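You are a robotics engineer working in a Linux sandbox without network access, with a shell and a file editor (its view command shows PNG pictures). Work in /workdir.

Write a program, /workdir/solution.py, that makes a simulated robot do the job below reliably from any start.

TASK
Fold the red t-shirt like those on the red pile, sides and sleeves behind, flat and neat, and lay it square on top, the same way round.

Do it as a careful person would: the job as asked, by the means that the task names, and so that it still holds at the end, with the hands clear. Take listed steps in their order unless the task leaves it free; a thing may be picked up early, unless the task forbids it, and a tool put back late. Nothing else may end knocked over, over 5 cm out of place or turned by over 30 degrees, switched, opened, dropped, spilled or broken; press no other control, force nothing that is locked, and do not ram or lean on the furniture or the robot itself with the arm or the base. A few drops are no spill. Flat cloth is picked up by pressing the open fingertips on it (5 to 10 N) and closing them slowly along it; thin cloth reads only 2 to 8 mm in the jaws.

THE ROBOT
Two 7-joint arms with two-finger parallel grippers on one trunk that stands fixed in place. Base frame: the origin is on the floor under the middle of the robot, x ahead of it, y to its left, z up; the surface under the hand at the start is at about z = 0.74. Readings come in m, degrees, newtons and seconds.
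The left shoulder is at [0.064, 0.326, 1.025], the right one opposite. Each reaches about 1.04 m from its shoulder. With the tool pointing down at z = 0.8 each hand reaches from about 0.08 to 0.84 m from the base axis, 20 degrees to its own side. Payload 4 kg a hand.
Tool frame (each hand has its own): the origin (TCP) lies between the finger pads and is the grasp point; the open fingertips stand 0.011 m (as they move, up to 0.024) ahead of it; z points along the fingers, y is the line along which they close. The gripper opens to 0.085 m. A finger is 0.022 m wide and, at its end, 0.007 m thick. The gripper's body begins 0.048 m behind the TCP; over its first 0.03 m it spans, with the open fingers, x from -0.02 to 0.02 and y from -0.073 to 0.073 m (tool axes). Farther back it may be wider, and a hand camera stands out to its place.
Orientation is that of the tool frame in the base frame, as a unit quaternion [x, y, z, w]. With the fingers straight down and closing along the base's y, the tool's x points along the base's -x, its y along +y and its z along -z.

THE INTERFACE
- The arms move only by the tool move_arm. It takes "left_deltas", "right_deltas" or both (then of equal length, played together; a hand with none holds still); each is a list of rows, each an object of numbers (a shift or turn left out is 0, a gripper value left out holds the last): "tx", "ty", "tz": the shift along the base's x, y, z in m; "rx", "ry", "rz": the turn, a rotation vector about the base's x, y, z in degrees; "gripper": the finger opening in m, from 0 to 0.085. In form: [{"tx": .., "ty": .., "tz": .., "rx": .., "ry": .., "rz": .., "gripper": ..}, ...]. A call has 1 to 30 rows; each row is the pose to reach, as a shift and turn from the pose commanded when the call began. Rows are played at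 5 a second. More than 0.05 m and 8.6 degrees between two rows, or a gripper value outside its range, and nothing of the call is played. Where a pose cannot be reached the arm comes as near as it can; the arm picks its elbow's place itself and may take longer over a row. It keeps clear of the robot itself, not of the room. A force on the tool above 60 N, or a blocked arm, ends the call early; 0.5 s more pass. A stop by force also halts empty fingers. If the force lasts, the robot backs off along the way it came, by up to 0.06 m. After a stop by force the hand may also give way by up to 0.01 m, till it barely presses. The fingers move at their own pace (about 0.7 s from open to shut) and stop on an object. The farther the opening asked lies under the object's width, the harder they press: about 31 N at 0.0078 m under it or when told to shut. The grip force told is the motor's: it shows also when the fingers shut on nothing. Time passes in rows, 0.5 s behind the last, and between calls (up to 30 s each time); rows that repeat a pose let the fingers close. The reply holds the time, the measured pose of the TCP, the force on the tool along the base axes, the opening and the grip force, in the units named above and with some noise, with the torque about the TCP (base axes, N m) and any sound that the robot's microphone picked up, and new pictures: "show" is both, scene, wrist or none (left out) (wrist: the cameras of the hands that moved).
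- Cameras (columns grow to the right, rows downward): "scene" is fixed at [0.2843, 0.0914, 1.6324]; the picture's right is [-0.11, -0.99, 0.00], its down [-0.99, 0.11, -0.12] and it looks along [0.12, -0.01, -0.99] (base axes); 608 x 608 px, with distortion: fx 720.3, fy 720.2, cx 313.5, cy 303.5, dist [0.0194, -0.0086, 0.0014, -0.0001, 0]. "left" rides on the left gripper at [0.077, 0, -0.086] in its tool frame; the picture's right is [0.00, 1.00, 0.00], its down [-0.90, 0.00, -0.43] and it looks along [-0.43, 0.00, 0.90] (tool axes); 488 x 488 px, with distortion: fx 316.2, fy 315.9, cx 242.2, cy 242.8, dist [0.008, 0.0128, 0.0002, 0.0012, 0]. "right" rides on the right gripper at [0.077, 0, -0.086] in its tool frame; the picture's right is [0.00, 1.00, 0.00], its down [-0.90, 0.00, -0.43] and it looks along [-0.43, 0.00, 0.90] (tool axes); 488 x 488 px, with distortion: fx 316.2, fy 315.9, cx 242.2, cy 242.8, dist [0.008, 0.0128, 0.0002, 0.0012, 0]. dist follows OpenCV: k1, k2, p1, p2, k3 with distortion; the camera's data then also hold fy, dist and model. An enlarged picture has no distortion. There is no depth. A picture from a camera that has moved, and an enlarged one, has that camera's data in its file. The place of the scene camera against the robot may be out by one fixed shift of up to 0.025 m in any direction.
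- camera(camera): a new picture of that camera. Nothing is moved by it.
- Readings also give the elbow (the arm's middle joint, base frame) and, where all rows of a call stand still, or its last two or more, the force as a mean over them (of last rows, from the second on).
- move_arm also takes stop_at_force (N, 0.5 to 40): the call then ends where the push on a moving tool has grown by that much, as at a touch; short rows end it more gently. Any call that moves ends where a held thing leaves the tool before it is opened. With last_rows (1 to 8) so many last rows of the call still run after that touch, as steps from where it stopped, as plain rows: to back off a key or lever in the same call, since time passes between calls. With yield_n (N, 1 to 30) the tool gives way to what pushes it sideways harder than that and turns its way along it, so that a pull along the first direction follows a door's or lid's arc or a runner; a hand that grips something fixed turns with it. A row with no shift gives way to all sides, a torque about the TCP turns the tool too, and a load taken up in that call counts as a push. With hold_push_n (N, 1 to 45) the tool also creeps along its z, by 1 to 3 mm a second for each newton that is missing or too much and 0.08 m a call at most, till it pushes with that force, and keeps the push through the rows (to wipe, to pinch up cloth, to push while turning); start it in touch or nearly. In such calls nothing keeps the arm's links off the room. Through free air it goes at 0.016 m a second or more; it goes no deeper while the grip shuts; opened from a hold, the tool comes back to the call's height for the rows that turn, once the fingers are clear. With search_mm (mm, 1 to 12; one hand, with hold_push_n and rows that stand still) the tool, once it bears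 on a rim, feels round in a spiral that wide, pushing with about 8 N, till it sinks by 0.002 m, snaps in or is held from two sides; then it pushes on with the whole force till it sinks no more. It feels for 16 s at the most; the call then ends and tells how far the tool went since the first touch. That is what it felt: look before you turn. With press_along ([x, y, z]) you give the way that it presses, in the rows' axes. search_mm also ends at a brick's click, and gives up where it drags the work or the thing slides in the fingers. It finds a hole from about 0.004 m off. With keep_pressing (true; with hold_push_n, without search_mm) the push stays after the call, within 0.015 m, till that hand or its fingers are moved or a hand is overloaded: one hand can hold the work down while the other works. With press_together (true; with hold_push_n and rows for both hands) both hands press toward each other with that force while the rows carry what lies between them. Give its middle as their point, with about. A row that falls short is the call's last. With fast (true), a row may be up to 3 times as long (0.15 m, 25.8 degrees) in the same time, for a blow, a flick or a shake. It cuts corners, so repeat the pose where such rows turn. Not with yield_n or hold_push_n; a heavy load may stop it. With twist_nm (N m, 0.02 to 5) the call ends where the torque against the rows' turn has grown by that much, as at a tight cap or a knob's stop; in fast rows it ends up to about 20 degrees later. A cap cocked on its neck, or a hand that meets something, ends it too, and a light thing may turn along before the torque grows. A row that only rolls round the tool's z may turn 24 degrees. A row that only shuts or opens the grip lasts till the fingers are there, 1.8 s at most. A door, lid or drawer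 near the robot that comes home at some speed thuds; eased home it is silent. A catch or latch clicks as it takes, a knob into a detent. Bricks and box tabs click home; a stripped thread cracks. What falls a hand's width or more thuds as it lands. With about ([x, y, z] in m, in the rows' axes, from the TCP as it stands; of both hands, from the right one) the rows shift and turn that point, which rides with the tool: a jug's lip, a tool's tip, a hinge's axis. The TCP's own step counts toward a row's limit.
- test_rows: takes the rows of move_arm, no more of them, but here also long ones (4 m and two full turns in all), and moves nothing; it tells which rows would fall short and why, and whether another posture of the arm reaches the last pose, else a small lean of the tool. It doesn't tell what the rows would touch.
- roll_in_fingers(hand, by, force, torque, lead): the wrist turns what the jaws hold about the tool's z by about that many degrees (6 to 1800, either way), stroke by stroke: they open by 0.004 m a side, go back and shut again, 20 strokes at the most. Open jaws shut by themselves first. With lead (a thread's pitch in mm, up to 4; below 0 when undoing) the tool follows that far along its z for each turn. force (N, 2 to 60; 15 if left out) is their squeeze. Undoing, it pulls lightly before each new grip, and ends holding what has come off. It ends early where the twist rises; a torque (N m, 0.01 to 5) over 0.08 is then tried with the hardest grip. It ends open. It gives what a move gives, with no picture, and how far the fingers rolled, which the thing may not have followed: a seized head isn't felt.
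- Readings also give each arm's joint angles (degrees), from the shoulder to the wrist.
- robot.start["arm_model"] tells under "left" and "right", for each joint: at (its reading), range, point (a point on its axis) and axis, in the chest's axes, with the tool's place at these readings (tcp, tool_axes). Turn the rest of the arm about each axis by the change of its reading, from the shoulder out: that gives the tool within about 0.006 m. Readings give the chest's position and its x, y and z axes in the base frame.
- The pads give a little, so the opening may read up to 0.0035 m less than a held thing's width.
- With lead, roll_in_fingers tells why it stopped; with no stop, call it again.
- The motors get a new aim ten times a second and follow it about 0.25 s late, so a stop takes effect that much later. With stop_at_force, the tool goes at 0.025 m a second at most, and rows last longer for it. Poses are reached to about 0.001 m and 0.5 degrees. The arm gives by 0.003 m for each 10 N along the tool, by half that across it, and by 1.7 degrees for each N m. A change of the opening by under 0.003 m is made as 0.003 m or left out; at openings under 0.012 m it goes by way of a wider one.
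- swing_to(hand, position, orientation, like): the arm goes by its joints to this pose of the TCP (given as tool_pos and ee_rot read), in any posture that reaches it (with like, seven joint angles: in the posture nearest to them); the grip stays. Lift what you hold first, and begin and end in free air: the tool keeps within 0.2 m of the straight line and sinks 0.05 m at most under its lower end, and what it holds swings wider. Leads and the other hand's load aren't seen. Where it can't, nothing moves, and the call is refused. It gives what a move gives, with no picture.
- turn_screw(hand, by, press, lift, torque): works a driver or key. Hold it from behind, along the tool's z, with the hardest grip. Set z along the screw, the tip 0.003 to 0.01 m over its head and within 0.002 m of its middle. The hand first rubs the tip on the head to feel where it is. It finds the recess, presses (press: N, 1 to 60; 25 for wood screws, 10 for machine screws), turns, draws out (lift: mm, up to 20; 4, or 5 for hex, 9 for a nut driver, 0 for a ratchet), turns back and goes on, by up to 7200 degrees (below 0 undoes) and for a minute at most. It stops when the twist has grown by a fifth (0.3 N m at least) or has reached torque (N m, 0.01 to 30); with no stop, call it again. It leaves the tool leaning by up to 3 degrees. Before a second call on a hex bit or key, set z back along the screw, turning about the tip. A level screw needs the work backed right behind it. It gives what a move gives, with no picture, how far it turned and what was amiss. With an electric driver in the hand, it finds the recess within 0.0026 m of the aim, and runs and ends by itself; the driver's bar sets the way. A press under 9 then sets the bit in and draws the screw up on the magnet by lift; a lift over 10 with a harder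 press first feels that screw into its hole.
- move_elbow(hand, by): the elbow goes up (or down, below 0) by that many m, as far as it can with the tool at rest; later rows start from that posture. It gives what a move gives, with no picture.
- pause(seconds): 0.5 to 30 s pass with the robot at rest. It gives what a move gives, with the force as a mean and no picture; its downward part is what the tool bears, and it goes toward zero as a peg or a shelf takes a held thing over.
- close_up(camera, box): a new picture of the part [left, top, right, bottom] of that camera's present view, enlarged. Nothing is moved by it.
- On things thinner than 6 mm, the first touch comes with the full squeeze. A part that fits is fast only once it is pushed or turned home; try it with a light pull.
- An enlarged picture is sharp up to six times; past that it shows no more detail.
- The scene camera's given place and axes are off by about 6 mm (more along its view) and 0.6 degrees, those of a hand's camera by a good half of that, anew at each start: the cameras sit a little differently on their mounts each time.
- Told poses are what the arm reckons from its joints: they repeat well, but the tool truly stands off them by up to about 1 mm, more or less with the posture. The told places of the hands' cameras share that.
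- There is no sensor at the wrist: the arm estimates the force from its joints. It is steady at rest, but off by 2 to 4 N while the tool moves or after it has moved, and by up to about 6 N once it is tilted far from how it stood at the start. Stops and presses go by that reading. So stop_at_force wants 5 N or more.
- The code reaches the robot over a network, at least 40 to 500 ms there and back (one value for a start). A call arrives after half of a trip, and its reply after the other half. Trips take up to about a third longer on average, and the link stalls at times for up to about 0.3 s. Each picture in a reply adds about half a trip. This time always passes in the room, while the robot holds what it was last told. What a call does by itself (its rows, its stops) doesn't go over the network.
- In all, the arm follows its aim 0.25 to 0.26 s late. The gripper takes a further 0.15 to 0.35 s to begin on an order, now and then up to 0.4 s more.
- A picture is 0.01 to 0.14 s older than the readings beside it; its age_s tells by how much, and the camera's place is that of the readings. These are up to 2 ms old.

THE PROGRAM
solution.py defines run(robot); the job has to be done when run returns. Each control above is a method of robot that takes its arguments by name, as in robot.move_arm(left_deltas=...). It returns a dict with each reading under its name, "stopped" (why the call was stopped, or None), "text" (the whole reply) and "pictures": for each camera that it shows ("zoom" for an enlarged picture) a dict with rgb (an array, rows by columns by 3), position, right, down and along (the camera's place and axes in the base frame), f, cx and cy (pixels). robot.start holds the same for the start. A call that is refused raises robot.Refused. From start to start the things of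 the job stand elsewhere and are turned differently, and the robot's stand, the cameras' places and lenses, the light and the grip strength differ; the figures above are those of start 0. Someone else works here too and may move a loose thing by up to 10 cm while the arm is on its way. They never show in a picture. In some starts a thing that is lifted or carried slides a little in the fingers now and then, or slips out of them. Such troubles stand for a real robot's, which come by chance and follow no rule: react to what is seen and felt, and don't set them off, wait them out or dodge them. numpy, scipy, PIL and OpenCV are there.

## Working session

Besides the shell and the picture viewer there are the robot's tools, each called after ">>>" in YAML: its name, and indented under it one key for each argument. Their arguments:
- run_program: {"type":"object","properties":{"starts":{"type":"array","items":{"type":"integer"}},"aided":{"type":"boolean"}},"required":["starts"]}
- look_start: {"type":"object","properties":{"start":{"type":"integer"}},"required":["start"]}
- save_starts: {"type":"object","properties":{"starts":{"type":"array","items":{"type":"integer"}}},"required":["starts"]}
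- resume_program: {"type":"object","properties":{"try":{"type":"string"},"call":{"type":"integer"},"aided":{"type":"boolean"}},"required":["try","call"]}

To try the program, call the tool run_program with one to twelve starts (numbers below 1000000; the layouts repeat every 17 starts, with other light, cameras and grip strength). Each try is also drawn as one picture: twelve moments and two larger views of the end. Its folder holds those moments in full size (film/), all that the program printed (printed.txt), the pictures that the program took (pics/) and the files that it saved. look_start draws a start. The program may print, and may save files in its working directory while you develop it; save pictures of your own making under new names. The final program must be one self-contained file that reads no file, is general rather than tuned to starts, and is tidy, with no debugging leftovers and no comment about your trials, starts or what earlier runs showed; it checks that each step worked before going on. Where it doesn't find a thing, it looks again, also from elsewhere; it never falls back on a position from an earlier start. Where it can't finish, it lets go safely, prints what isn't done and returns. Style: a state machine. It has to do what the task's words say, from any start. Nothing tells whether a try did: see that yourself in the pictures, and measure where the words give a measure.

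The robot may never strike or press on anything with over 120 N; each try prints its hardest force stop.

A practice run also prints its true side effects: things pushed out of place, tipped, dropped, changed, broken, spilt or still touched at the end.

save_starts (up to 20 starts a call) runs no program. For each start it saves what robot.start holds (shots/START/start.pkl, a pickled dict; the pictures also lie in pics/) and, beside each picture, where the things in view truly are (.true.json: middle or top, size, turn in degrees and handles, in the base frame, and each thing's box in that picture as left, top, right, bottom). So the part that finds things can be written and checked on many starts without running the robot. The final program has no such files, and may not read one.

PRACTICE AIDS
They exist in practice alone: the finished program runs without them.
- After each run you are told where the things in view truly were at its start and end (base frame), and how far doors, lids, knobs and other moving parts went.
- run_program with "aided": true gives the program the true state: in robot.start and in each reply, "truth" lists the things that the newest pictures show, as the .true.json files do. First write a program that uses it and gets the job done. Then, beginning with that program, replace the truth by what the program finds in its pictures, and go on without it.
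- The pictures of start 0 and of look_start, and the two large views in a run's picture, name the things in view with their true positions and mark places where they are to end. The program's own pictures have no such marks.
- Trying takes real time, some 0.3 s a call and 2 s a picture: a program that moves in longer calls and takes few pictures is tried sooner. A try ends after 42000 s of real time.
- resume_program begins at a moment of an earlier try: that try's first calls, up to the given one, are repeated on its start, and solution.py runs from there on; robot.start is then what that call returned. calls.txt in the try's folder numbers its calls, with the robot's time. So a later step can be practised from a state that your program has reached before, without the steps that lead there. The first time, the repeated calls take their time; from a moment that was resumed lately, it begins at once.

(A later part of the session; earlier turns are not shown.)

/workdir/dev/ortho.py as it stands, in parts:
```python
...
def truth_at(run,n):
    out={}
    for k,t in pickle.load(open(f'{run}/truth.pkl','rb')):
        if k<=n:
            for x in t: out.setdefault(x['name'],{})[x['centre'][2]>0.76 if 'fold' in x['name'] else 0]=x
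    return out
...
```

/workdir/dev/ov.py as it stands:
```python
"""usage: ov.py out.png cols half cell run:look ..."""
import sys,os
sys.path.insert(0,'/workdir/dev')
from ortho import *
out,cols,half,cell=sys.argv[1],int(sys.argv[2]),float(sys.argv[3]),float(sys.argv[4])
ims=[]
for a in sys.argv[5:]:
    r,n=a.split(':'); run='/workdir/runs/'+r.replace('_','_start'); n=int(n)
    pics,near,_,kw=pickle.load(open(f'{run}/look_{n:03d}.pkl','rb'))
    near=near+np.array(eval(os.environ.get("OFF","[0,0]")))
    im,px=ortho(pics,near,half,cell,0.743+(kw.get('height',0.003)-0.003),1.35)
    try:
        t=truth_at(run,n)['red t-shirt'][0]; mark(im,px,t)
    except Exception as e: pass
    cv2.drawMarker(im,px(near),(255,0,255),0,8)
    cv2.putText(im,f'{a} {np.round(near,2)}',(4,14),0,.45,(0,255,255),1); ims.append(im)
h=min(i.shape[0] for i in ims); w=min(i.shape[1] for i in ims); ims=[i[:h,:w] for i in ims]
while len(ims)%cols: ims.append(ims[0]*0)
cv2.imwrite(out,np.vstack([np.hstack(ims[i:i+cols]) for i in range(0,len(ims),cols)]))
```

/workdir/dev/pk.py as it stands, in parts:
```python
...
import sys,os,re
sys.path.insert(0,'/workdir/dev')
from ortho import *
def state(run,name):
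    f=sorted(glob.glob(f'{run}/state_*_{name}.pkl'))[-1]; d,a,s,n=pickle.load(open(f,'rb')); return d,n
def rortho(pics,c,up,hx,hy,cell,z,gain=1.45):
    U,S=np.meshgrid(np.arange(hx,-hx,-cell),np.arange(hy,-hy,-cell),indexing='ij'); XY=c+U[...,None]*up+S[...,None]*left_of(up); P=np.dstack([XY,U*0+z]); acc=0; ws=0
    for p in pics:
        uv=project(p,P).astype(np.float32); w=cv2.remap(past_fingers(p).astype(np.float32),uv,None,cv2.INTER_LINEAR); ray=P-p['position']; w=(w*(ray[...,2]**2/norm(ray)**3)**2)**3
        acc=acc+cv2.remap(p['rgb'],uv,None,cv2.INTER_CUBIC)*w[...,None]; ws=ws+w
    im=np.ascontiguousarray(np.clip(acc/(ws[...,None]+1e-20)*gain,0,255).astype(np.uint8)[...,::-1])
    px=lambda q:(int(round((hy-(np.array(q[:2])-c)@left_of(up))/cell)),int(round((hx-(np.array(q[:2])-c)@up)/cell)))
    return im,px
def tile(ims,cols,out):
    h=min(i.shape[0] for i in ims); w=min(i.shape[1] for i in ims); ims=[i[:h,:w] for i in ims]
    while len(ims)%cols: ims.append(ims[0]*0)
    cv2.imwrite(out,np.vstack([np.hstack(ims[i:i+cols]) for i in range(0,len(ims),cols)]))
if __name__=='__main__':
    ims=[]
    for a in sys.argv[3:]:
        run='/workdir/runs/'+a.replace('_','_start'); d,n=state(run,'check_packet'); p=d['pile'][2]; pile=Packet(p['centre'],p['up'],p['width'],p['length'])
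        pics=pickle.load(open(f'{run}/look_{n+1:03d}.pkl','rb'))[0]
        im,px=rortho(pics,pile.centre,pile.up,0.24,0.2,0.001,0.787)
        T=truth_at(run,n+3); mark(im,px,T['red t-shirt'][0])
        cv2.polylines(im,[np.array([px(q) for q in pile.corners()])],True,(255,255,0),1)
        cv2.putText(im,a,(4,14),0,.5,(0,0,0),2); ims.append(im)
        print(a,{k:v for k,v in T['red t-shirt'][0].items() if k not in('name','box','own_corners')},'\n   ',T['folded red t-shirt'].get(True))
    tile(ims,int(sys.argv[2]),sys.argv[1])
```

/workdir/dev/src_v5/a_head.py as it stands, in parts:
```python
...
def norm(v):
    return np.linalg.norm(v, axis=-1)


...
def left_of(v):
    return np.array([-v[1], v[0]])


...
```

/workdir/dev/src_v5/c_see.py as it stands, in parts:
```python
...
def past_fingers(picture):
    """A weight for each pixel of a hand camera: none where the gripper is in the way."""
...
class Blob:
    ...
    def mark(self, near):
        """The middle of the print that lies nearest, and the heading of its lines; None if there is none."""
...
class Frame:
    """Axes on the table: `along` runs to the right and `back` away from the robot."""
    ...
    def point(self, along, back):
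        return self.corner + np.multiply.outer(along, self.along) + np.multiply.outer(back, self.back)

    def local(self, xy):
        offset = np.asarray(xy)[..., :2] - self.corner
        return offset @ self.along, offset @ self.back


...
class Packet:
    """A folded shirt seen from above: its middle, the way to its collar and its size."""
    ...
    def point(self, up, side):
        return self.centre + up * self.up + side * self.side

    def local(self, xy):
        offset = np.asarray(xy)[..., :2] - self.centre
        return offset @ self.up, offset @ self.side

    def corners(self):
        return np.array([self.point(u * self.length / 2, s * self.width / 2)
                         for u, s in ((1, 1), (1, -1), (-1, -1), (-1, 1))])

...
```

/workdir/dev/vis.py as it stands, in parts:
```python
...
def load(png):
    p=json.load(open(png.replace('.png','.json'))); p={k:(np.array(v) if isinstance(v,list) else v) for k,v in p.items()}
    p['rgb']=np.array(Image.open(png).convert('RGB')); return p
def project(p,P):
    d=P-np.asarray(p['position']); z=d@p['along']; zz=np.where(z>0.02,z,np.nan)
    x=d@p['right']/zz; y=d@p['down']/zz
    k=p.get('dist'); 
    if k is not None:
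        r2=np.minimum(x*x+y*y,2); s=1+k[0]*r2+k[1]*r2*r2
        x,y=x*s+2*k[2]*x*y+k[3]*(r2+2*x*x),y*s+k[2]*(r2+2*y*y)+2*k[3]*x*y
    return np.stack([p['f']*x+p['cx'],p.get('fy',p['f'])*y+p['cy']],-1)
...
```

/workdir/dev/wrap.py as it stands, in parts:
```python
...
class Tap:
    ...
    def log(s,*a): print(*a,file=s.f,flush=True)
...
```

View /workdir/pics/p14.png

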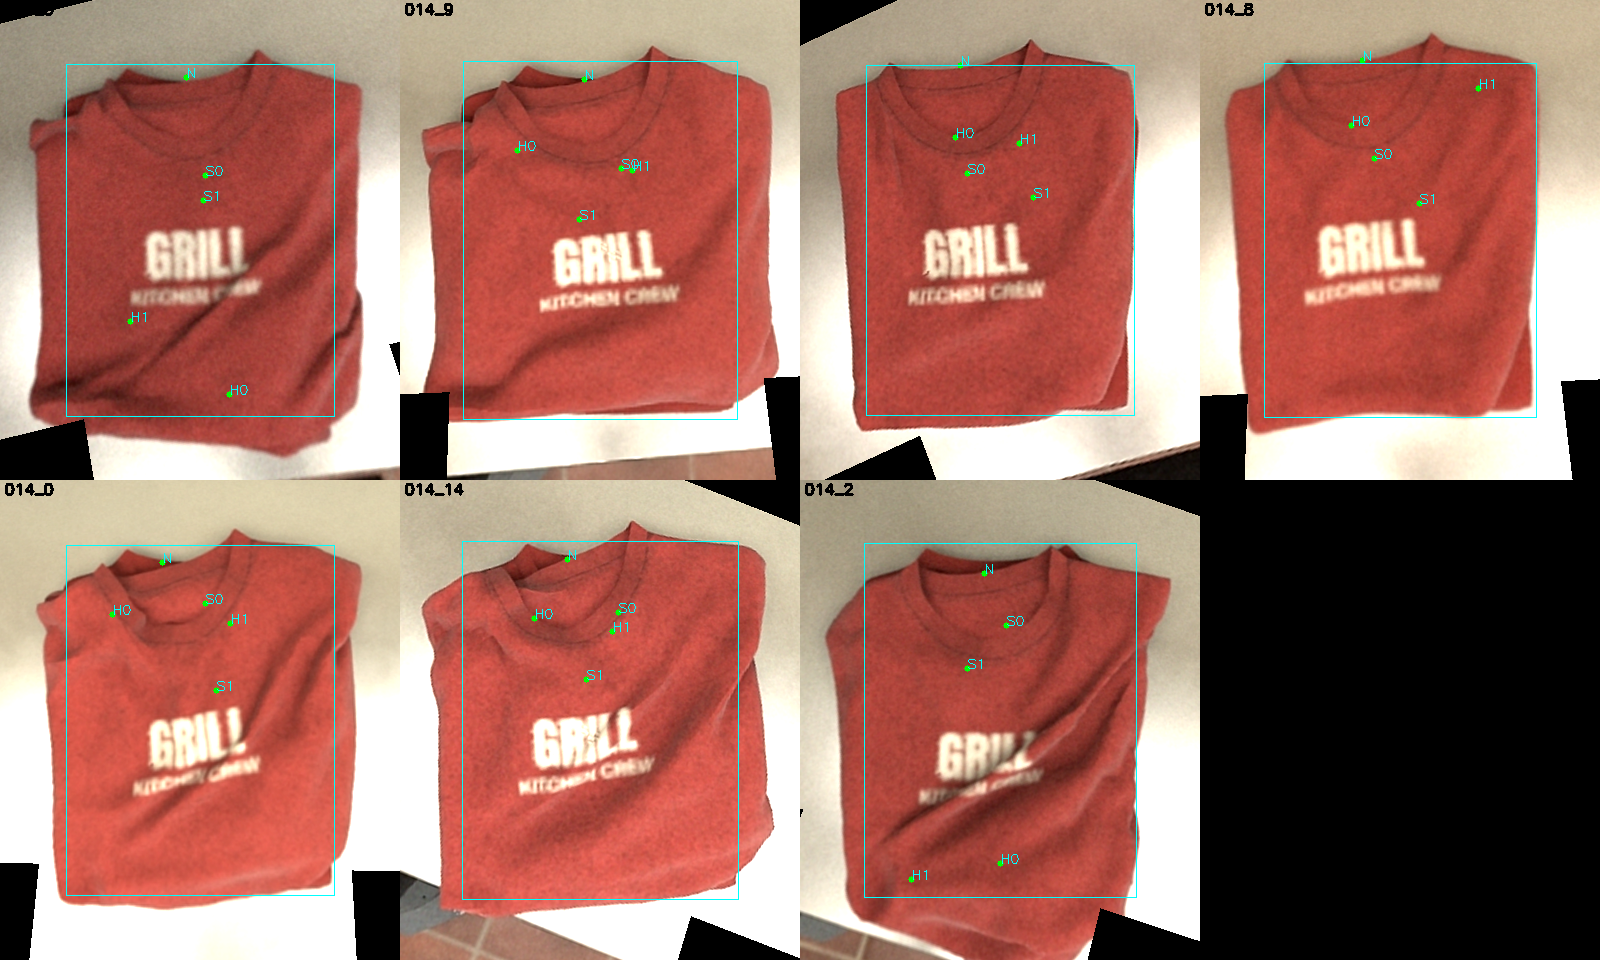

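```bash
cd /workdir; ls runs/014_start11/pics | grep png | tail -32 | tr '\n' ' '; cat dev/mont.py; python3 - <<'EOF'
import cv2,glob,numpy as np
def m(files,out,cols,sz=488):
    ims=[]
    for f in files:
        i=cv2.resize(cv2.imread(f),(sz,sz)); i=np.clip(i*1.3,0,255).astype(np.uint8); cv2.putText(i,f.split('start')[1],(4,14),0,.5,(0,255,255),1); ims.append(i)
    while len(ims)%cols: ims.append(ims[0]*0)
    cv2.imwrite(out,np.vstack([np.hstack(ims[i:i+cols]) for i in range(0,len(ims),cols)]))
fs=sorted(glob.glob('runs/014_start11/pics/*.png')); fs=[f for f in fs if 'scene' not in f]
m(fs[-16:],'pics/m11.png',4,400)
EOF
```

```text
047_scene.png 048_left.png 048_right.png 048_scene.png 049_left.png 049_right.png 050_left.png 050_right.png 051_left.png 051_right.png 052_left.png 052_right.png 054_left.png 054_right.png 061_left.png 061_scene.png 062_left.png 062_right.png 062_scene.png 063_left.png 063_right.png 063_scene.png 064_left.png 064_right.png 064_scene.png 065_left.png 065_right.png 065_scene.png 066_left.png 066_right.png 067_right.png 068_right.png import pickle,numpy as np,cv2
from PIL import Image
rows=[]
for i in range(17):
    d=pickle.load(open(f'shots/{i}/start.pkl','rb'))
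    ims=[cv2.resize(d['pictures'][c]['rgb'],(300,300),interpolation=cv2.INTER_AREA) for c in('scene','left','right')]
    im=np.hstack(ims).copy();cv2.putText(im,str(i),(5,20),0,.7,(255,255,0),2);rows.append(im)
    p=d['pictures']['scene'];print(i,np.round(p['position'],3),np.round(p['along'],2),np.round(p['right'],2),p['f'],p['rgb'].shape,d['pictures']['left']['f'],d['pictures']['left']['rgb'].shape,d['left_tool_pos'],d['right_tool_pos'])
rows.append(rows[0]*0)
for k in range(2):
    r=rows[k*10:k*10+10]
    Image.fromarray(np.vstack([np.hstack(r[j:j+2]) for j in range(0,len(r),2)])).save(f'dev/m{k}.png')
```

View /workdir/pics/m11.png

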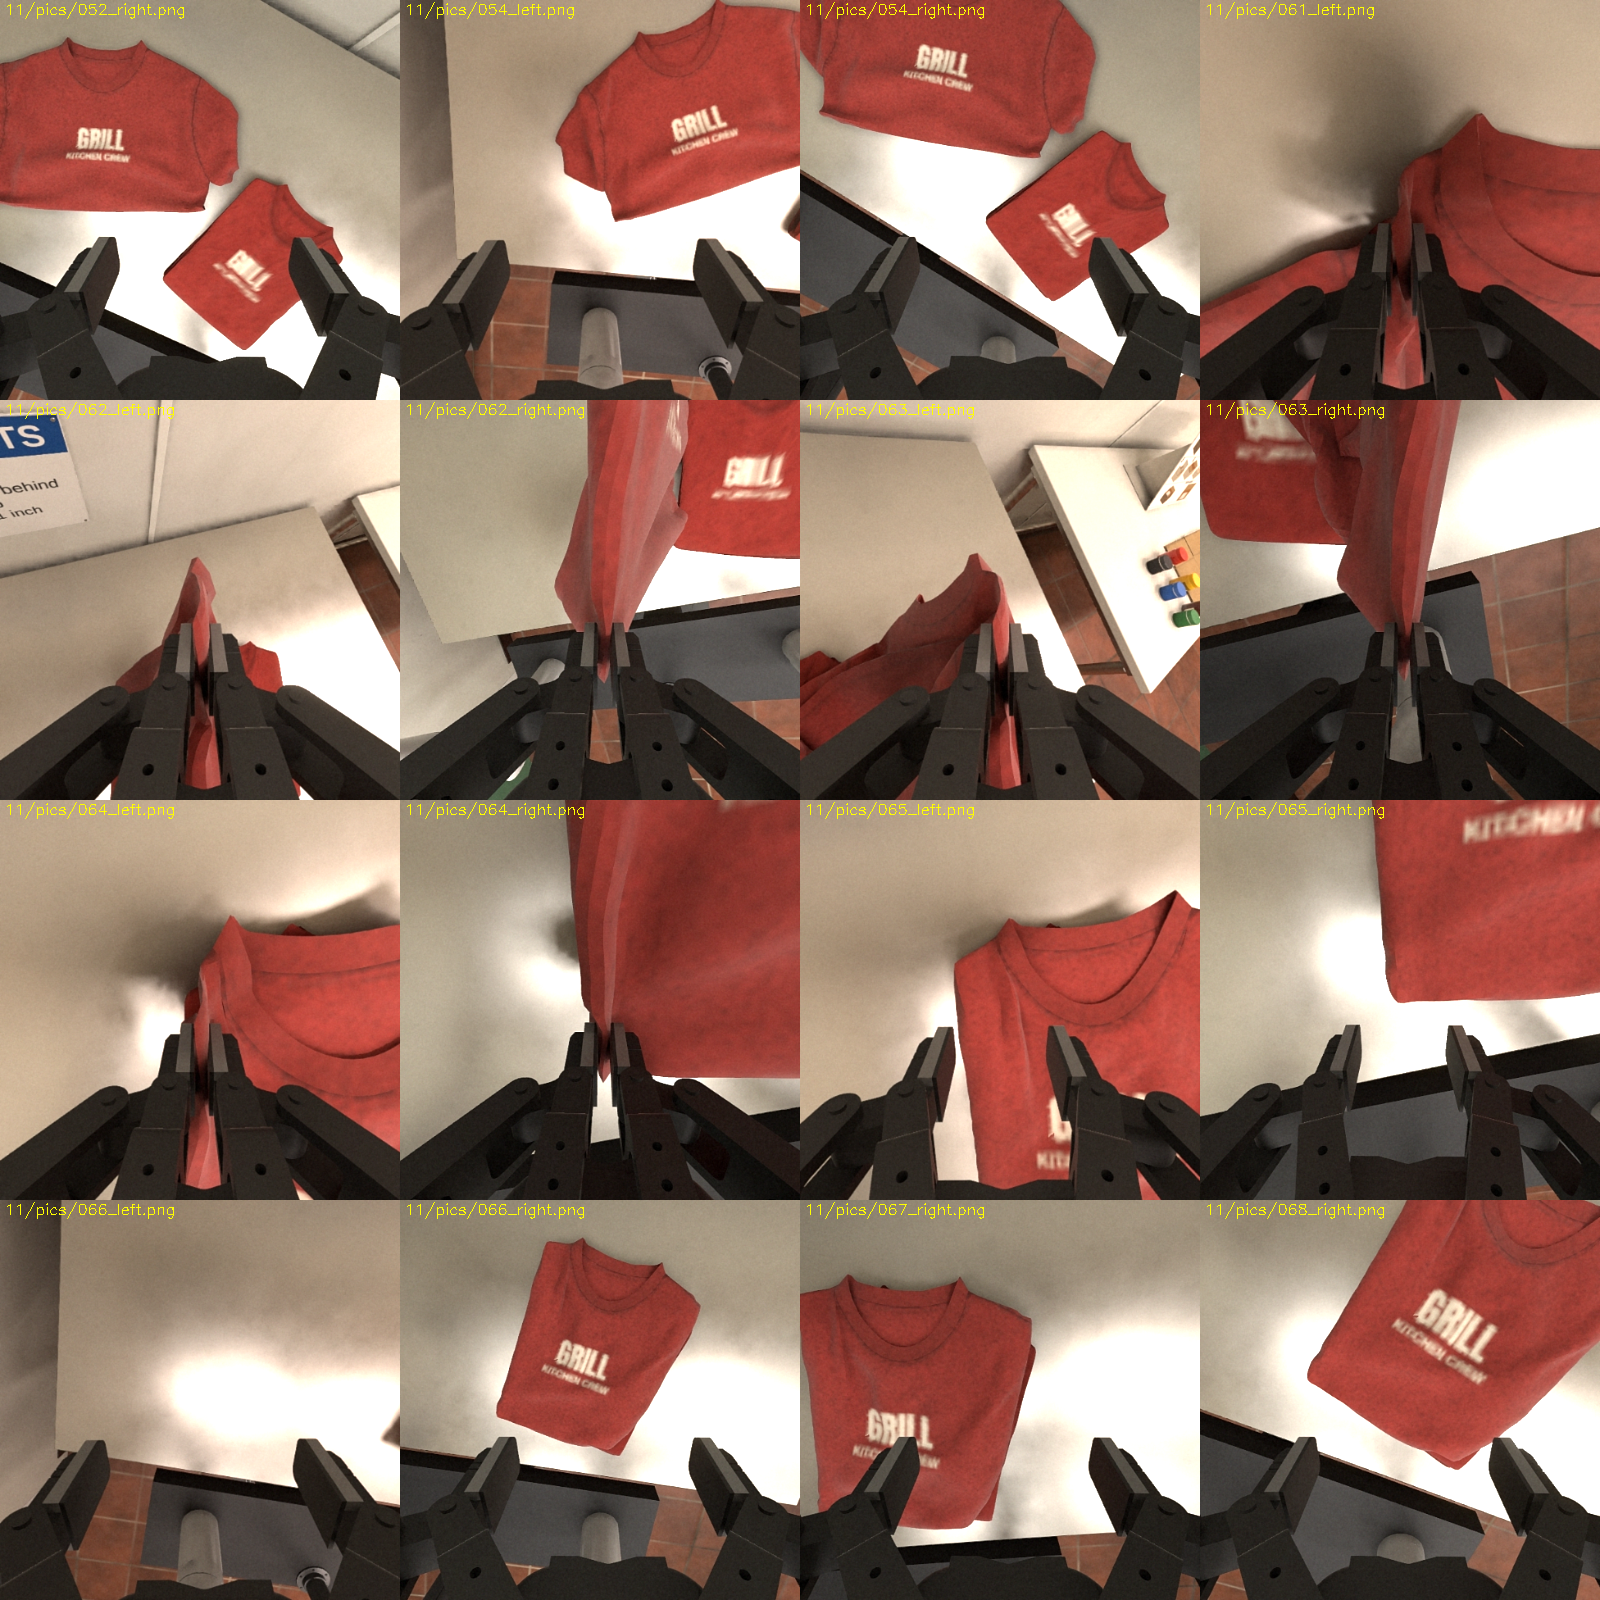

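```bash
cd /workdir; cat dev/vis.py | head -12; cat > dev/hm.py <<'EOF'
import sys; sys.path.insert(0,'/workdir/dev')
from pk import *
def pics_after(run,n0,n1,names=('right',)):
    """program's pictures between the wrapper's call numbers"""
    import json
    out=[]
    for f in sorted(glob.glob(f'{run}/pics/*.png')):
        out.append(f)
    return out
def heightmap(pics,c,up,hx,hy,cell=0.0015,zs=np.arange(0.74,0.86,0.002),win=7):
    U,S=np.meshgrid(np.arange(hx,-hx,-cell),np.arange(hy,-hy,-cell),indexing='ij'); XY=c+U[...,None]*up+S[...,None]*left_of(up)
    gs=[]
    for p in pics:
        g=np.log(p['rgb'].astype(np.float32).mean(2)+5); gs.append((g,past_fingers(p).astype(np.float32)))
    best=[]
    for z in zs:
        P=np.dstack([XY,U*0+z]); W=[]
        for p,(g,w) in zip(pics,gs):
            uv=project(p,P).astype(np.float32); a=cv2.remap(g,uv,None,cv2.INTER_LINEAR); v=cv2.remap(w,uv,None,cv2.INTER_LINEAR)>0.1
            a=cv2.GaussianBlur(a,(0,0),0.8)-cv2.GaussianBlur(a,(0,0),3); a=a/np.sqrt(cv2.GaussianBlur(a*a,(0,0),2.5)+1e-5); W.append((a,v))
        num=0; den=0
        for i in range(len(W)):
            for j in range(i):
                v=(W[i][1]&W[j][1]).astype(np.float32); num=num+cv2.GaussianBlur(W[i][0]*W[j][0]*v,(0,0),win); den=den+cv2.GaussianBlur(v,(0,0),win)
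        best.append(num/(den+0.2))
    best=np.array(best); return zs[best.argmax(0)],best.max(0)
if __name__=='__main__':
    ims=[]
    for a in sys.argv[3:]:
        run='/workdir/runs/'+a.replace('_','_start'); d,n=state(run,'check_packet'); p=d['pile'][2]; pile=Packet(p['centre'],p['up'],p['width'],p['length'])
        first=pickle.load(open(f'{run}/look_{n+1:03d}.pkl','rb'))[0]
        fs=sorted(glob.glob(f'{run}/pics/*_right.png')); P=[load(f) for f in fs[-6:]]
        i=int(np.argmin([norm(np.array(q['position'])-first[0]['position']) for q in P])); pics=P[i:i+int(os.environ.get('NV',3))]
        H,Q=heightmap(pics,pile.centre,pile.up,0.24,0.2)
        col=cv2.applyColorMap(np.clip((H-0.77)/0.07*255,0,255).astype(np.uint8),cv2.COLORMAP_TURBO); col[Q<0.12]=0
        col=cv2.resize(col,(400,480),interpolation=cv2.INTER_NEAREST)
        im,px=rortho(first,pile.centre,pile.up,0.24,0.2,0.001,0.805)
        for u in np.arange(-0.15,0.16,0.05):
            for s in np.arange(-0.12,0.16,0.05):
                x,y=px(pile.point(u,s)); cv2.putText(col,str(int(round(1000*(H[int(y/1.5),int(x/1.5)]-0.779)))),(x-8,y+4),0,.4,(255,255,255),1)
        for q in(im,col): cv2.polylines(q,[np.array([px(q) for q in pile.corners()])],True,(255,255,0),1)
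        cv2.putText(im,a,(4,14),0,.5,(0,0,0),2); ims+=[im,col]
    tile(ims,int(sys.argv[2]),sys.argv[1])
EOF
python3 dev/hm.py pics/h14.png 4 014_11 014_8 014_0 014_9
```

```text
import numpy as np,cv2,pickle,json
from PIL import Image
def load(png):
    p=json.load(open(png.replace('.png','.json'))); p={k:(np.array(v) if isinstance(v,list) else v) for k,v in p.items()}
    p['rgb']=np.array(Image.open(png).convert('RGB')); return p
def project(p,P):
    d=P-np.asarray(p['position']); z=d@p['along']; zz=np.where(z>0.02,z,np.nan)
    x=d@p['right']/zz; y=d@p['down']/zz
    k=p.get('dist'); 
    if k is not None:
        r2=np.minimum(x*x+y*y,2); s=1+k[0]*r2+k[1]*r2*r2
        x,y=x*s+2*k[2]*x*y+k[3]*(r2+2*x*x),y*s+k[2]*(r2+2*y*y)+2*k[3]*x*y
```

View /workdir/pics/h14.png

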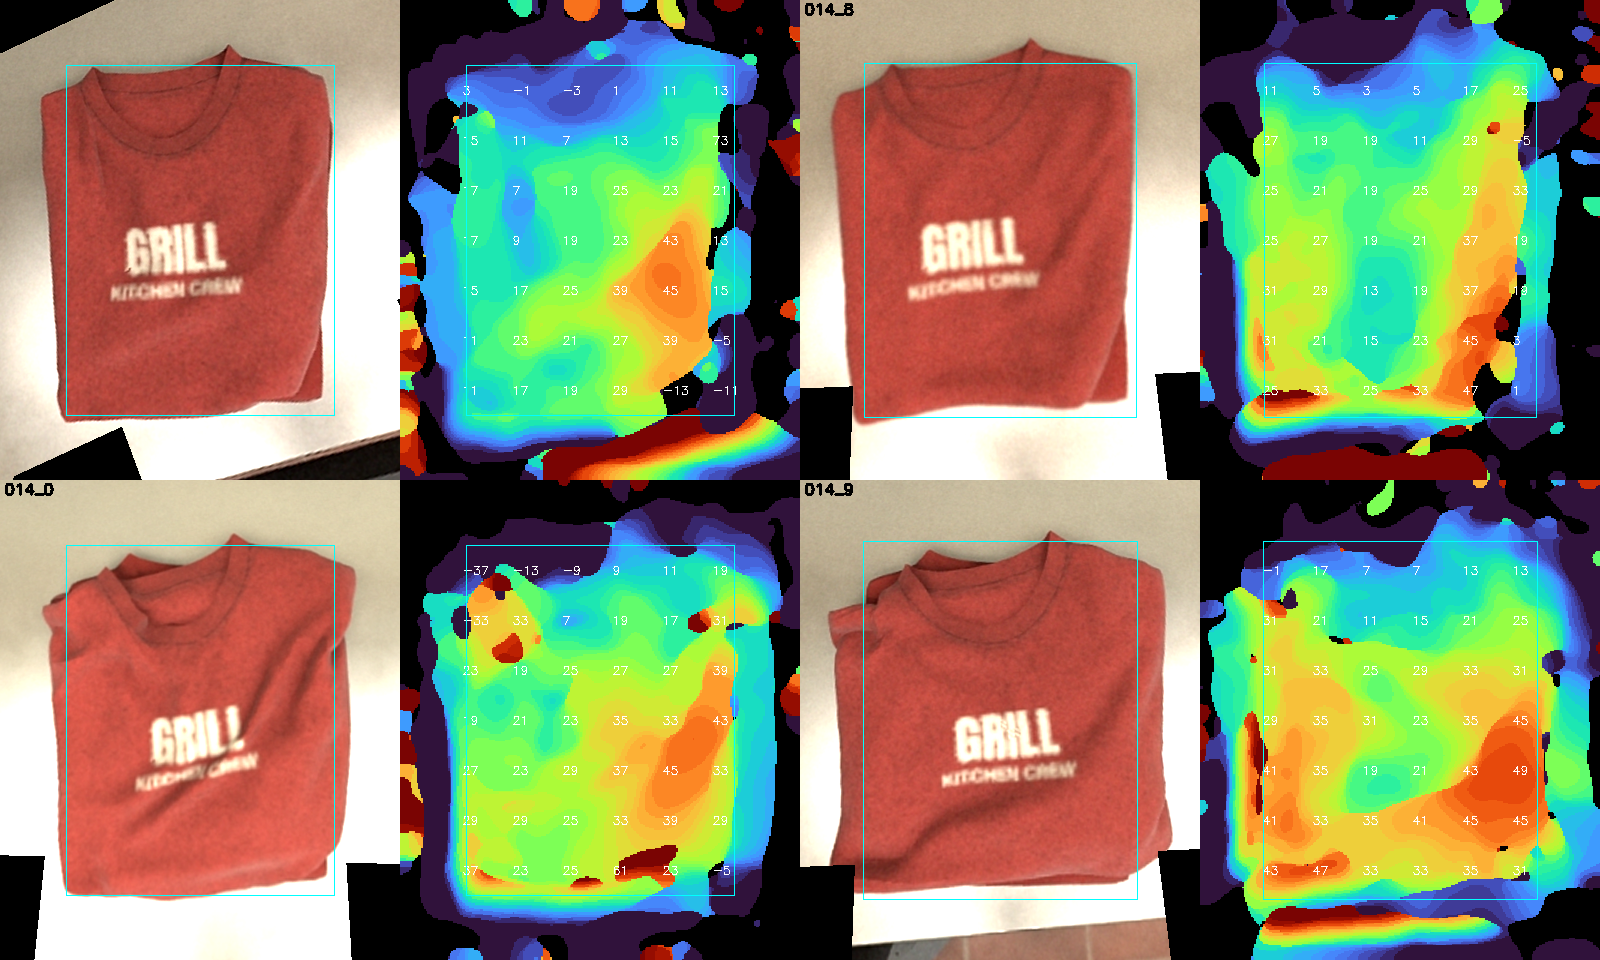

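```bash
cd /workdir; for k in 3 13 4 22 0 2 12; do echo $k $(ls runs/014_start$k | grep look); done; python3 - <<'EOF'
import glob,subprocess
a=[]
for k in (5,9,11,8,0,14,12,2,3,22,13,4):
    L=sorted(glob.glob(f'/workdir/runs/014_start{k}/look_*.pkl')); S=sorted(glob.glob(f'/workdir/runs/014_start{k}/state_*_inspect.pkl'))
    n=int(S[1].split('state_')[1][:3]); a.append(f"014_{k}:"+str([int(l[-7:-4]) for l in L if int(l[-7:-4])>n][0]))
print(a); subprocess.run(['python3','dev/ov.py','pics/s14.png','4','0.44','0.0022']+a)
EOF
```

```text
3 look_006.pkl look_012.pkl look_013.pkl look_022.pkl look_032.pkl
13 look_006.pkl look_012.pkl look_013.pkl look_021.pkl look_031.pkl look_041.pkl
4 look_007.pkl look_013.pkl look_014.pkl look_023.pkl look_033.pkl look_043.pkl
22 look_006.pkl look_012.pkl look_013.pkl look_022.pkl look_032.pkl
0 look_006.pkl look_012.pkl look_013.pkl look_022.pkl look_032.pkl look_041.pkl look_046.pkl look_055.pkl
2 look_007.pkl look_013.pkl look_014.pkl look_023.pkl look_033.pkl look_042.pkl look_048.pkl look_057.pkl
12 look_006.pkl look_012.pkl look_013.pkl look_022.pkl look_032.pkl look_041.pkl look_046.pkl
['014_5:33', '014_9:32', '014_11:32', '014_8:32', '014_0:32', '014_14:31', '014_12:32', '014_2:33', '014_3:32', '014_22:32', '014_13:31', '014_4:33']
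```

View /workdir/pics/s14.png

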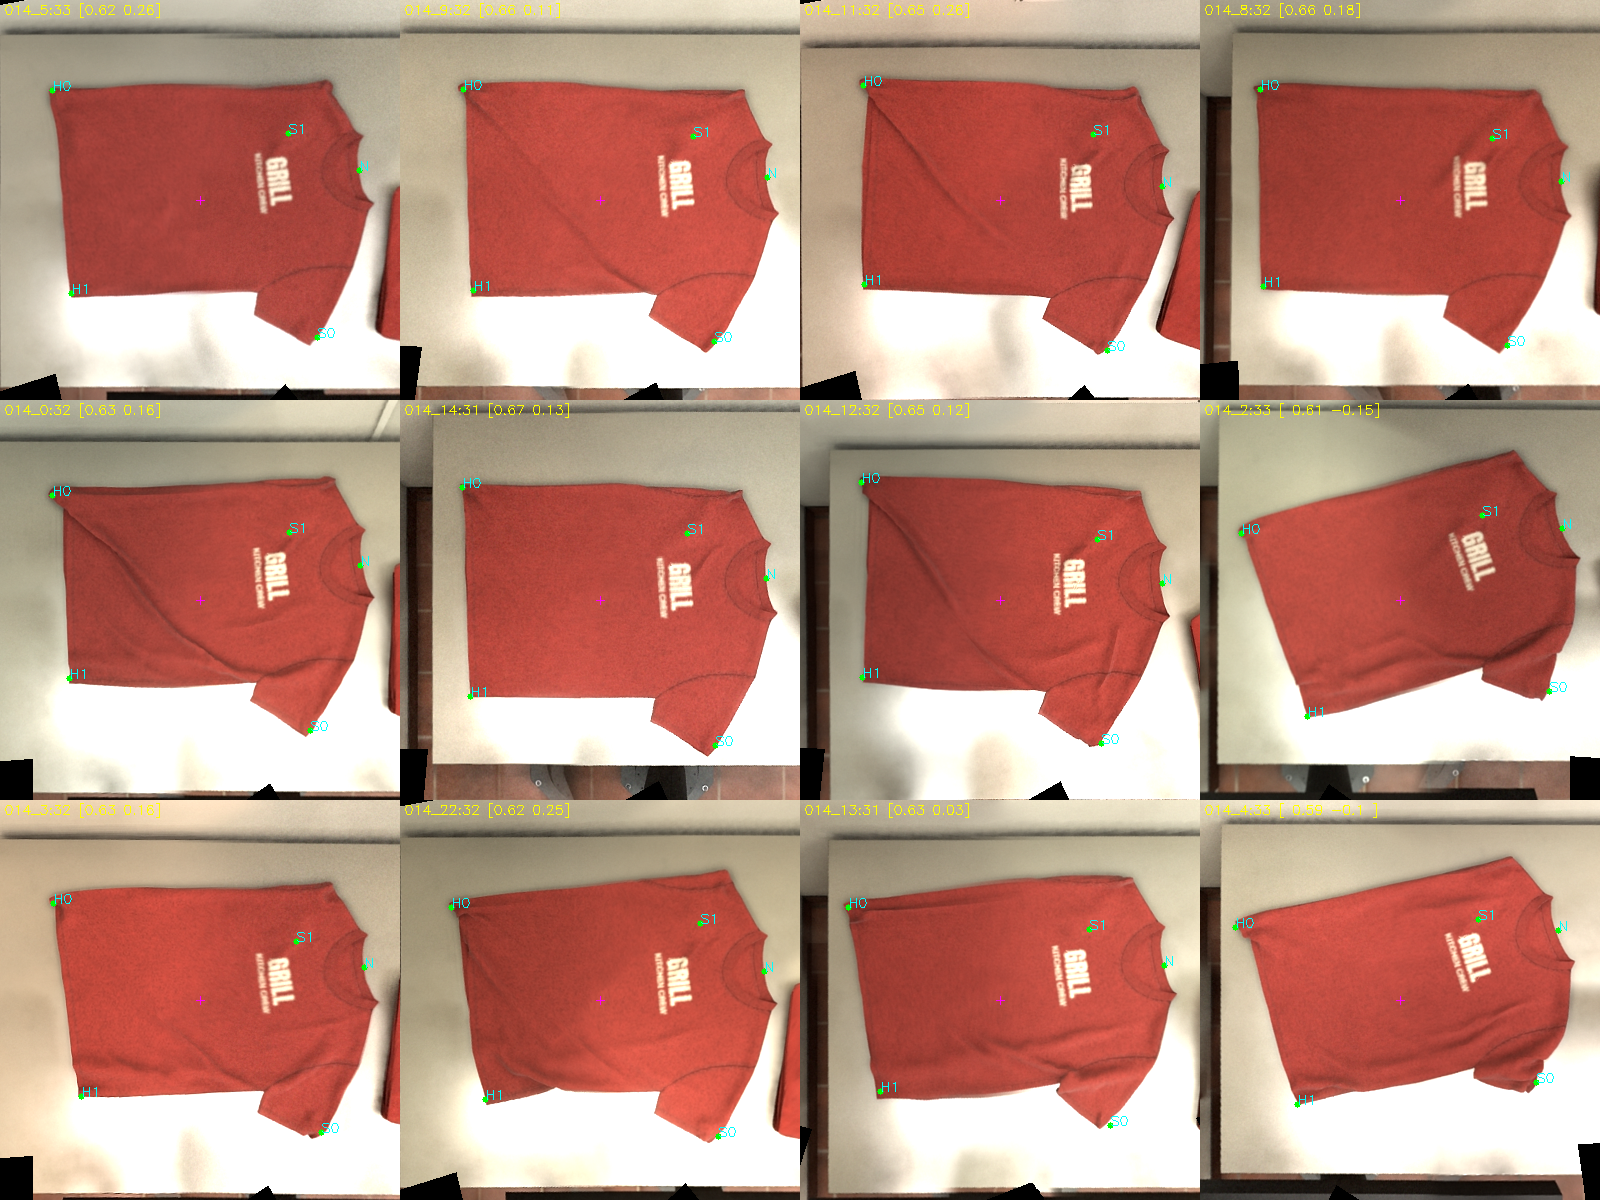

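```bash
cd /workdir; cat > dev/hf.py <<'EOF'
"""half folds in the piece's frame: hf.py out cols which run_k..."""
import sys; sys.path.insert(0,'/workdir/dev')
from pk import *
ims=[]
for a in sys.argv[4:]:
    run='/workdir/runs/'+a.replace('_','_start'); d,n=state(run,sys.argv[3]); f=d['piece'][2]; fr=Frame(f['corner'],f['back'])
    m=[int(l[-7:-4]) for l in sorted(glob.glob(run+'/look_*.pkl')) if int(l[-7:-4])>n][0]
    pics=pickle.load(open(f'{run}/look_{m:03d}.pkl','rb'))[0]
    im,px=rortho(pics,fr.point(0,0.17),fr.back,0.26,0.38,0.0015,0.746)
    t=truth_at(run,m)['red t-shirt'][0]; mark(im,px,t); cv2.line(im,px(fr.point(-0.25,0)),px(fr.point(0.25,0)),(255,255,0),1)
    print(a,[np.round(fr.local(np.array(q)),3).tolist() for q in t['own_corners']+[t['neck']]],t['top_z'])
    cv2.putText(im,a,(4,14),0,.5,(0,0,0),2); ims.append(im)
tile(ims,int(sys.argv[2]),sys.argv[1])
EOF
python3 dev/hf.py pics/f14.png 3 take_side_line 014_5 014_9 014_11 014_8 014_0 014_14 014_12 014_2; for k in 5 9 11 8 0 14 12 2 3 22 13 4; do echo "$k: $(grep -B1 -E '== (lay_by_side|fold_in_half)' runs/014_start$k/log.txt | grep -o ' [lr]\[[^]]*\] w[0-9.]*' | sed 's/\[.*\]//' | tr '\n' ' ') | $(grep tension runs/014_start$k/log.txt | tr -s ' ' | tr '\n' ' ')"; done; sed -n '/== lay_by_side/,/== fetch/p' runs/014_start11/log.txt | grep -v '  T ' | cut -c1-230
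```

```text
014_5 [[-0.255, 0.259], [0.21, 0.291], [0.259, 0.171], [-0.207, 0.224], [0.015, 0.328]] 0.772
014_9 [[-0.219, 0.227], [0.178, 0.242], [0.256, 0.154], [-0.247, 0.206], [-0.004, 0.321]] 0.769
014_11 [[-0.233, 0.23], [0.181, 0.26], [0.261, 0.179], [-0.26, 0.183], [0.019, 0.325]] 0.773
014_8 [[-0.228, 0.247], [0.192, 0.26], [0.247, 0.186], [-0.245, 0.203], [0.005, 0.326]] 0.769
014_0 [[-0.244, 0.283], [0.165, 0.253], [0.232, 0.167], [-0.268, 0.197], [-0.002, 0.312]] 0.775
014_14 [[-0.215, 0.247], [0.224, 0.287], [0.252, 0.168], [-0.248, 0.208], [0.006, 0.329]] 0.772
5:  l w5.1  r w3.2  l w5.1  r w4.3  |  tension -0.1 span 0.68  tension 3.1 span 0.62 
9:  l w3.2  r w4.0  l w4.0  r w4.0  |  tension 0.4 span 0.682  tension 2.5 span 0.62 
11:  l w3.6  r w3.1  l w3.6  r w3.6  |  tension 0.8 span 0.679  tension 1.5 span 0.62 
8:  l w3.2  r w4.0  l w5.0  r w4.0  |  tension -2.5 span 0.679  tension 3.2 span 0.618 
0:  l w4.0  r w3.6  l w4.0  r w3.6  |  tension -1.1 span 0.68  tension 2.1 span 0.618 
14:  l w3.3  r w3.5  l w3.5  r w7.7  |  tension 1.9 span 0.681  tension 2.0 span 0.62 
12:  l w3.6  r w3.2  l w4.0  r w3.6  |  tension 2.0 span 0.681  tension 4.1 span 0.621 
2:  l w3.7  r w3.7  l w3.2  r w3.7  |  tension -1.0 span 0.68  tension 2.5 span 0.619 
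3:  l w3.3  r w3.6  |  tension 1.0 span 0.679  tension 1.5 span 0.62 
22:  l w4.0  r w3.6  |  tension 2.0 span 0.68  tension 3.0 span 0.62 
13:  l w3.6  r w3.9  l w3.3  r w3.3  |  tension -1.2 span 0.679  tension 2.2 span 0.619  tension 1.4 span 0.618 
4:  l w3.6  r w3.6  l w3.6  r w3.6  |  tension 1.6 span 0.68  tension 4.4 span 0.618  tension 4.8 span 0.616 
== lay_by_side
   lane (np.float64(1.0), 0.62, 0.6, 0.85) [0.87  0.262] 0 travel 0.6
27 94.8s/3479 move11 l[0.2698,0.5556,1.3403] w3.6 F[-0.3,1.4,-1.2] g10 J[13,-13,38,62,16,107,-57] r[0.2703,-0.0331,1.3368] w2.8 F[0.0,0.5,-2.5] g12 J[40,0,-14,54,0,105,-91] 
28 96.3s/3537 move2F l[0.2702,0.5713,1.3394] w3.6 F[2.0,-0.1,-1.2] g10 J[13,-11,42,60,14,107,-53] r[0.2703,-0.0485,1.3405] w2.8 F[-1.2,3.0,-0.8] g12 J[39,-1,-13,55,-1,106,-89] 
   tension 1.5 span 0.62
29 101.0s/3757 move17 l[0.8697,0.5621,0.7753] w3.6 F[1.2,1.9,0.9] g10 J[-8,78,44,28,-49,58,-61] r[0.87,-0.0387,0.7756] w2.8 F[-0.5,1.2,-1.4] g12 J[19,77,-4,25,4,50,-57] 
30 103.1s/3836 move6 l[0.8495,0.555,0.8703] w34.7 F[2.3,0.4,-1.8] g0 J[-8,70,44,27,-45,68,-63] r[0.8467,-0.0461,0.8697] w34.4 F[-1.3,-0.3,-4.2] g0 J[19,69,-4,27,4,60,-57] 
== inspect
31 105.3s/3852 move6 l[0.6917,0.4416,1.2222] w85.1 F[-0.8,0.7,0.3] g0 J[0,37,40,27,-30,98,8] r[0.6509,-0.0215,1.2212] w84.8 F[-2.7,0.1,-0.7] g0 J[22,34,-16,33,11,85,-3] 
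32 107.6s/3859 move2 l[0.4924,0.46,1.2193] w85.1 F[-0.4,0.8,2.4] g0 J[15,15,48,62,-14,98,11] r[0.4769,0.047,1.2206] w84.8 F[-2.1,1.9,-0.9] g0 J[36,31,-18,34,12,104,-4] 
   sides [(5.4, True, -87, -177), (7.8, True, -87, 3), (12.5, True, -107, -17)] print 0.0063 area 0.317
   half line [-0.009  0.019] [0.467 0.459]
   half plan 0.027
   pinch {'left': ([0.89, 0.246], -178), 'right': ([0.463, 0.234], 2)} {'yaws': {'left': np.float64(181.6694184473909), 'right': np.float64(181.6694184473909)}}
33 116.2s/3914 move8 l[0.8866,0.2483,0.7782] w50.4 F[0.8,-0.5,-0.3] g0 J[-2,80,-48,28,56,60,-24] r[0.4623,0.2356,0.7756] w50.1 F[-2.0,-1.6,-0.1] g0 J[52,69,-7,37,7,74,-55] 
34 117.9s/3973 move6F l[0.891,0.2461,0.7666] w50.4 F[1.2,2.0,3.4] g1 J[-1,81,-47,26,56,60,-22] stopped in row 5 (left hand): the force on the tool changed by as much
35 119.6s/4038 move6F r[0.4639,0.2342,0.764] w50.1 F[-2.2,1.3,1.4] g1 J[52,70,-7,39,7,72,-55] stopped in row 5 (right hand): the force on the tool changed by as muc
36 124.4s/4236 move8 l[0.8911,0.2467,0.7693] w3.6 F[0.6,2.3,2.6] g18 J[-1,81,-47,25,56,60,-22] r[0.4639,0.2339,0.7668] w3.6 F[-0.2,0.8,3.9] g30 J[52,70,-7,38,7,72,-55] 
== fold_in_half
37 129.2s/4407 move20 l[0.6649,0.4701,1.1683] w3.6 F[0.7,2.9,1.3] g18 J[-23,44,-46,26,36,104,-112] r[0.8506,0.0695,1.168] w3.6 F[-2.4,2.3,-2.1] g30 J[22,53,-22,27,24,49,81] 
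38 132.8s/4561 move11 l[0.3598,0.3209,0.7755] w3.6 F[2.0,1.3,-0.2] g18 J[-21,35,-30,133,47,24,-164] r[0.5402,-0.0672,0.7752] w3.1 F[-0.4,-0.3,0.1] g30 J[16,52,-22,84,24,49,68] 
39 136.0s/4641 move6 l[0.3604,0.3195,0.8746] w35.6 F[1.3,4.2,-0.1] g0 J[-33,20,-43,126,21,40,-139] r[0.5399,-0.0665,0.8738] w35.3 F[-0.2,1.1,0.5] g0 J[15,44,-26,78,20,62,72] 
== fetch_pileTraceback (most recent call last):
  File "/workdir/dev/hf.py", line 7, in <module>
    m=[int(l[-7:-4]) for l in sorted(glob.glob(run+'/look_*.pkl')) if int(l[-7:-4])>n][0]
      ~~~~~~~~~~~~~~~~~~~~~~~~~~~~~~~~~~~~~~~~~~~~~~~~~~~~~~~~~~~~~~~~~~~~~~~~~~~~~~~~^^^
IndexError: list index out of range
```

View /workdir/pics/f14.png

```text
The path /workdir/pics/f14.png does not exist. Please provide a valid path.
```

```bash
cd /workdir; python3 dev/hf.py pics/f14.png 3 fetch_pile 014_5 014_9 014_11 014_8 014_0 014_14 014_12 014_2; sed -n '/== fetch/,$p' runs/014_start12/log.txt | grep -v '  T ' | cut -c1-230;  sed -n '/== return/,$p' runs/014_start2/log.txt | grep -v '  T ' | cut -c1-230
```

```text
014_5 [[-0.255, 0.259], [0.21, 0.291], [0.259, 0.171], [-0.207, 0.224], [0.015, 0.328]] 0.772
014_9 [[-0.219, 0.227], [0.178, 0.242], [0.256, 0.154], [-0.247, 0.206], [-0.004, 0.321]] 0.769
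014_11 [[-0.233, 0.23], [0.181, 0.26], [0.261, 0.179], [-0.26, 0.183], [0.019, 0.325]] 0.773
014_8 [[-0.228, 0.247], [0.192, 0.26], [0.247, 0.186], [-0.245, 0.203], [0.005, 0.326]] 0.769
014_0 [[-0.244, 0.283], [0.165, 0.253], [0.232, 0.167], [-0.268, 0.197], [-0.002, 0.312]] 0.775
014_14 [[-0.215, 0.247], [0.224, 0.287], [0.252, 0.168], [-0.248, 0.208], [0.006, 0.329]] 0.772
014_12 [[-0.239, 0.285], [0.221, 0.295], [0.271, 0.159], [-0.249, 0.212], [0.011, 0.319]] 0.782
014_2 [[-0.195, 0.244], [0.209, 0.286], [0.256, 0.171], [-0.233, 0.208], [-0.006, 0.307]] 0.781
== fetch_pile
40 140.8s/4628 move10 l[0.6231,0.2442,1.2204] w84.8 F[3.0,-1.2,-2.2] g0 J[10,32,5,31,-4,105,2] r[0.6247,-0.1639,1.2203] w85.3 F[0.2,0.5,0.5] g0 J[16,36,-2,25,1,106,0] 
41 143.4s/4634 move2 l[0.4831,0.2389,1.2191] w84.8 F[0.1,-0.1,-1.7] g0 J[14,10,3,64,0,96,1] r[0.4852,-0.1607,1.219] w85.3 F[-0.4,0.1,-0.3] g0 J[18,14,-4,59,1,97,-1] 
   half 56 0.002 0.0006 [ 0.346 -0.013] [0.303 0.315 0.339 0.347 0.313 0.31 ] [0.229 0.235]
42 146.1s/4641 move3 l[0.4794,0.4105,1.1908] w85.3 F[1.8,-2.1,-0.1] g0 J[-1,9,13,72,-3,90,3] r[0.4871,-0.4491,1.1903] w85.3 F[-0.4,-1.0,-0.2] g0 J[-7,11,12,69,-3,91,2] 
   pile [ 0.488 -0.45 ] -80.8
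43 152.9s/4697 move23 l[0.4798,0.4101,1.1898] w84.8 F[2.6,-1.2,-0.8] g0 J[0,9,13,72,-2,90,2] r[0.4879,-0.4946,0.8946] w85.3 F[0.3,1.1,0.3] g0 J[-3,31,27,98,-16,55,-44] 
44 155.3s/4704 move6 l[0.4798,0.4102,1.1899] w84.8 F[2.7,0.3,-0.8] g0 J[0,9,13,72,-2,90,2] r[0.4856,-0.3109,1.1904] w85.3 F[0.5,0.0,-0.2] g0 J[10,8,10,72,-2,90,2] 
   pile [ 0.478 -0.306] -77.9
== take_side_line
45 158.2s/4715 move3 l[0.6157,0.2144,1.2204] w84.8 F[3.1,-1.3,-1.5] g0 J[13,32,5,31,-3,105,1] r[0.6185,-0.1964,1.2207] w85.3 F[0.1,-0.8,0.2] g0 J[15,33,6,29,-4,106,2] 
46 160.9s/4724 move2 l[0.476,0.2072,1.219] w84.8 F[1.4,-1.4,-2.8] g0 J[18,10,2,64,-1,96,1] r[0.4782,-0.1918,1.2187] w85.3 F[-0.3,0.6,-0.4] g0 J[22,12,6,62,-1,97,1] 
SETBACK the cloth is not where it was laid
== return_pile
60 222.2s/6195 move30 l[0.4789,0.4106,1.1901] w85.1 F[0.0,-1.2,-0.6] g0 J[-10,8,1,72,0,90,1] r[0.5675,-0.6128,0.7633] w84.9 F[-2.9,5.0,8.0] g0 J[6,55,41,98,-30,23,-30] 
61 224.0s/6233 move4 l[0.4793,0.4094,1.1905] w85.1 F[-0.7,0.1,-1.0] g0 J[-10,9,1,71,0,90,0] r[0.5632,-0.5837,0.8992] w84.9 F[-1.5,-0.7,1.1] g0 J[16,42,52,96,-21,39,-35] 
62 226.6s/6241 move3 l[0.4802,0.4099,1.1903] w85.1 F[-1.2,-0.8,-0.2] g0 J[-10,9,1,71,0,90,1] r[0.544,-0.7314,1.1892] w84.9 F[0.2,-0.4,1.3] g0 J[-29,38,38,30,-28,100,9] 
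   pile [ 0.562 -0.777] -88.9
```

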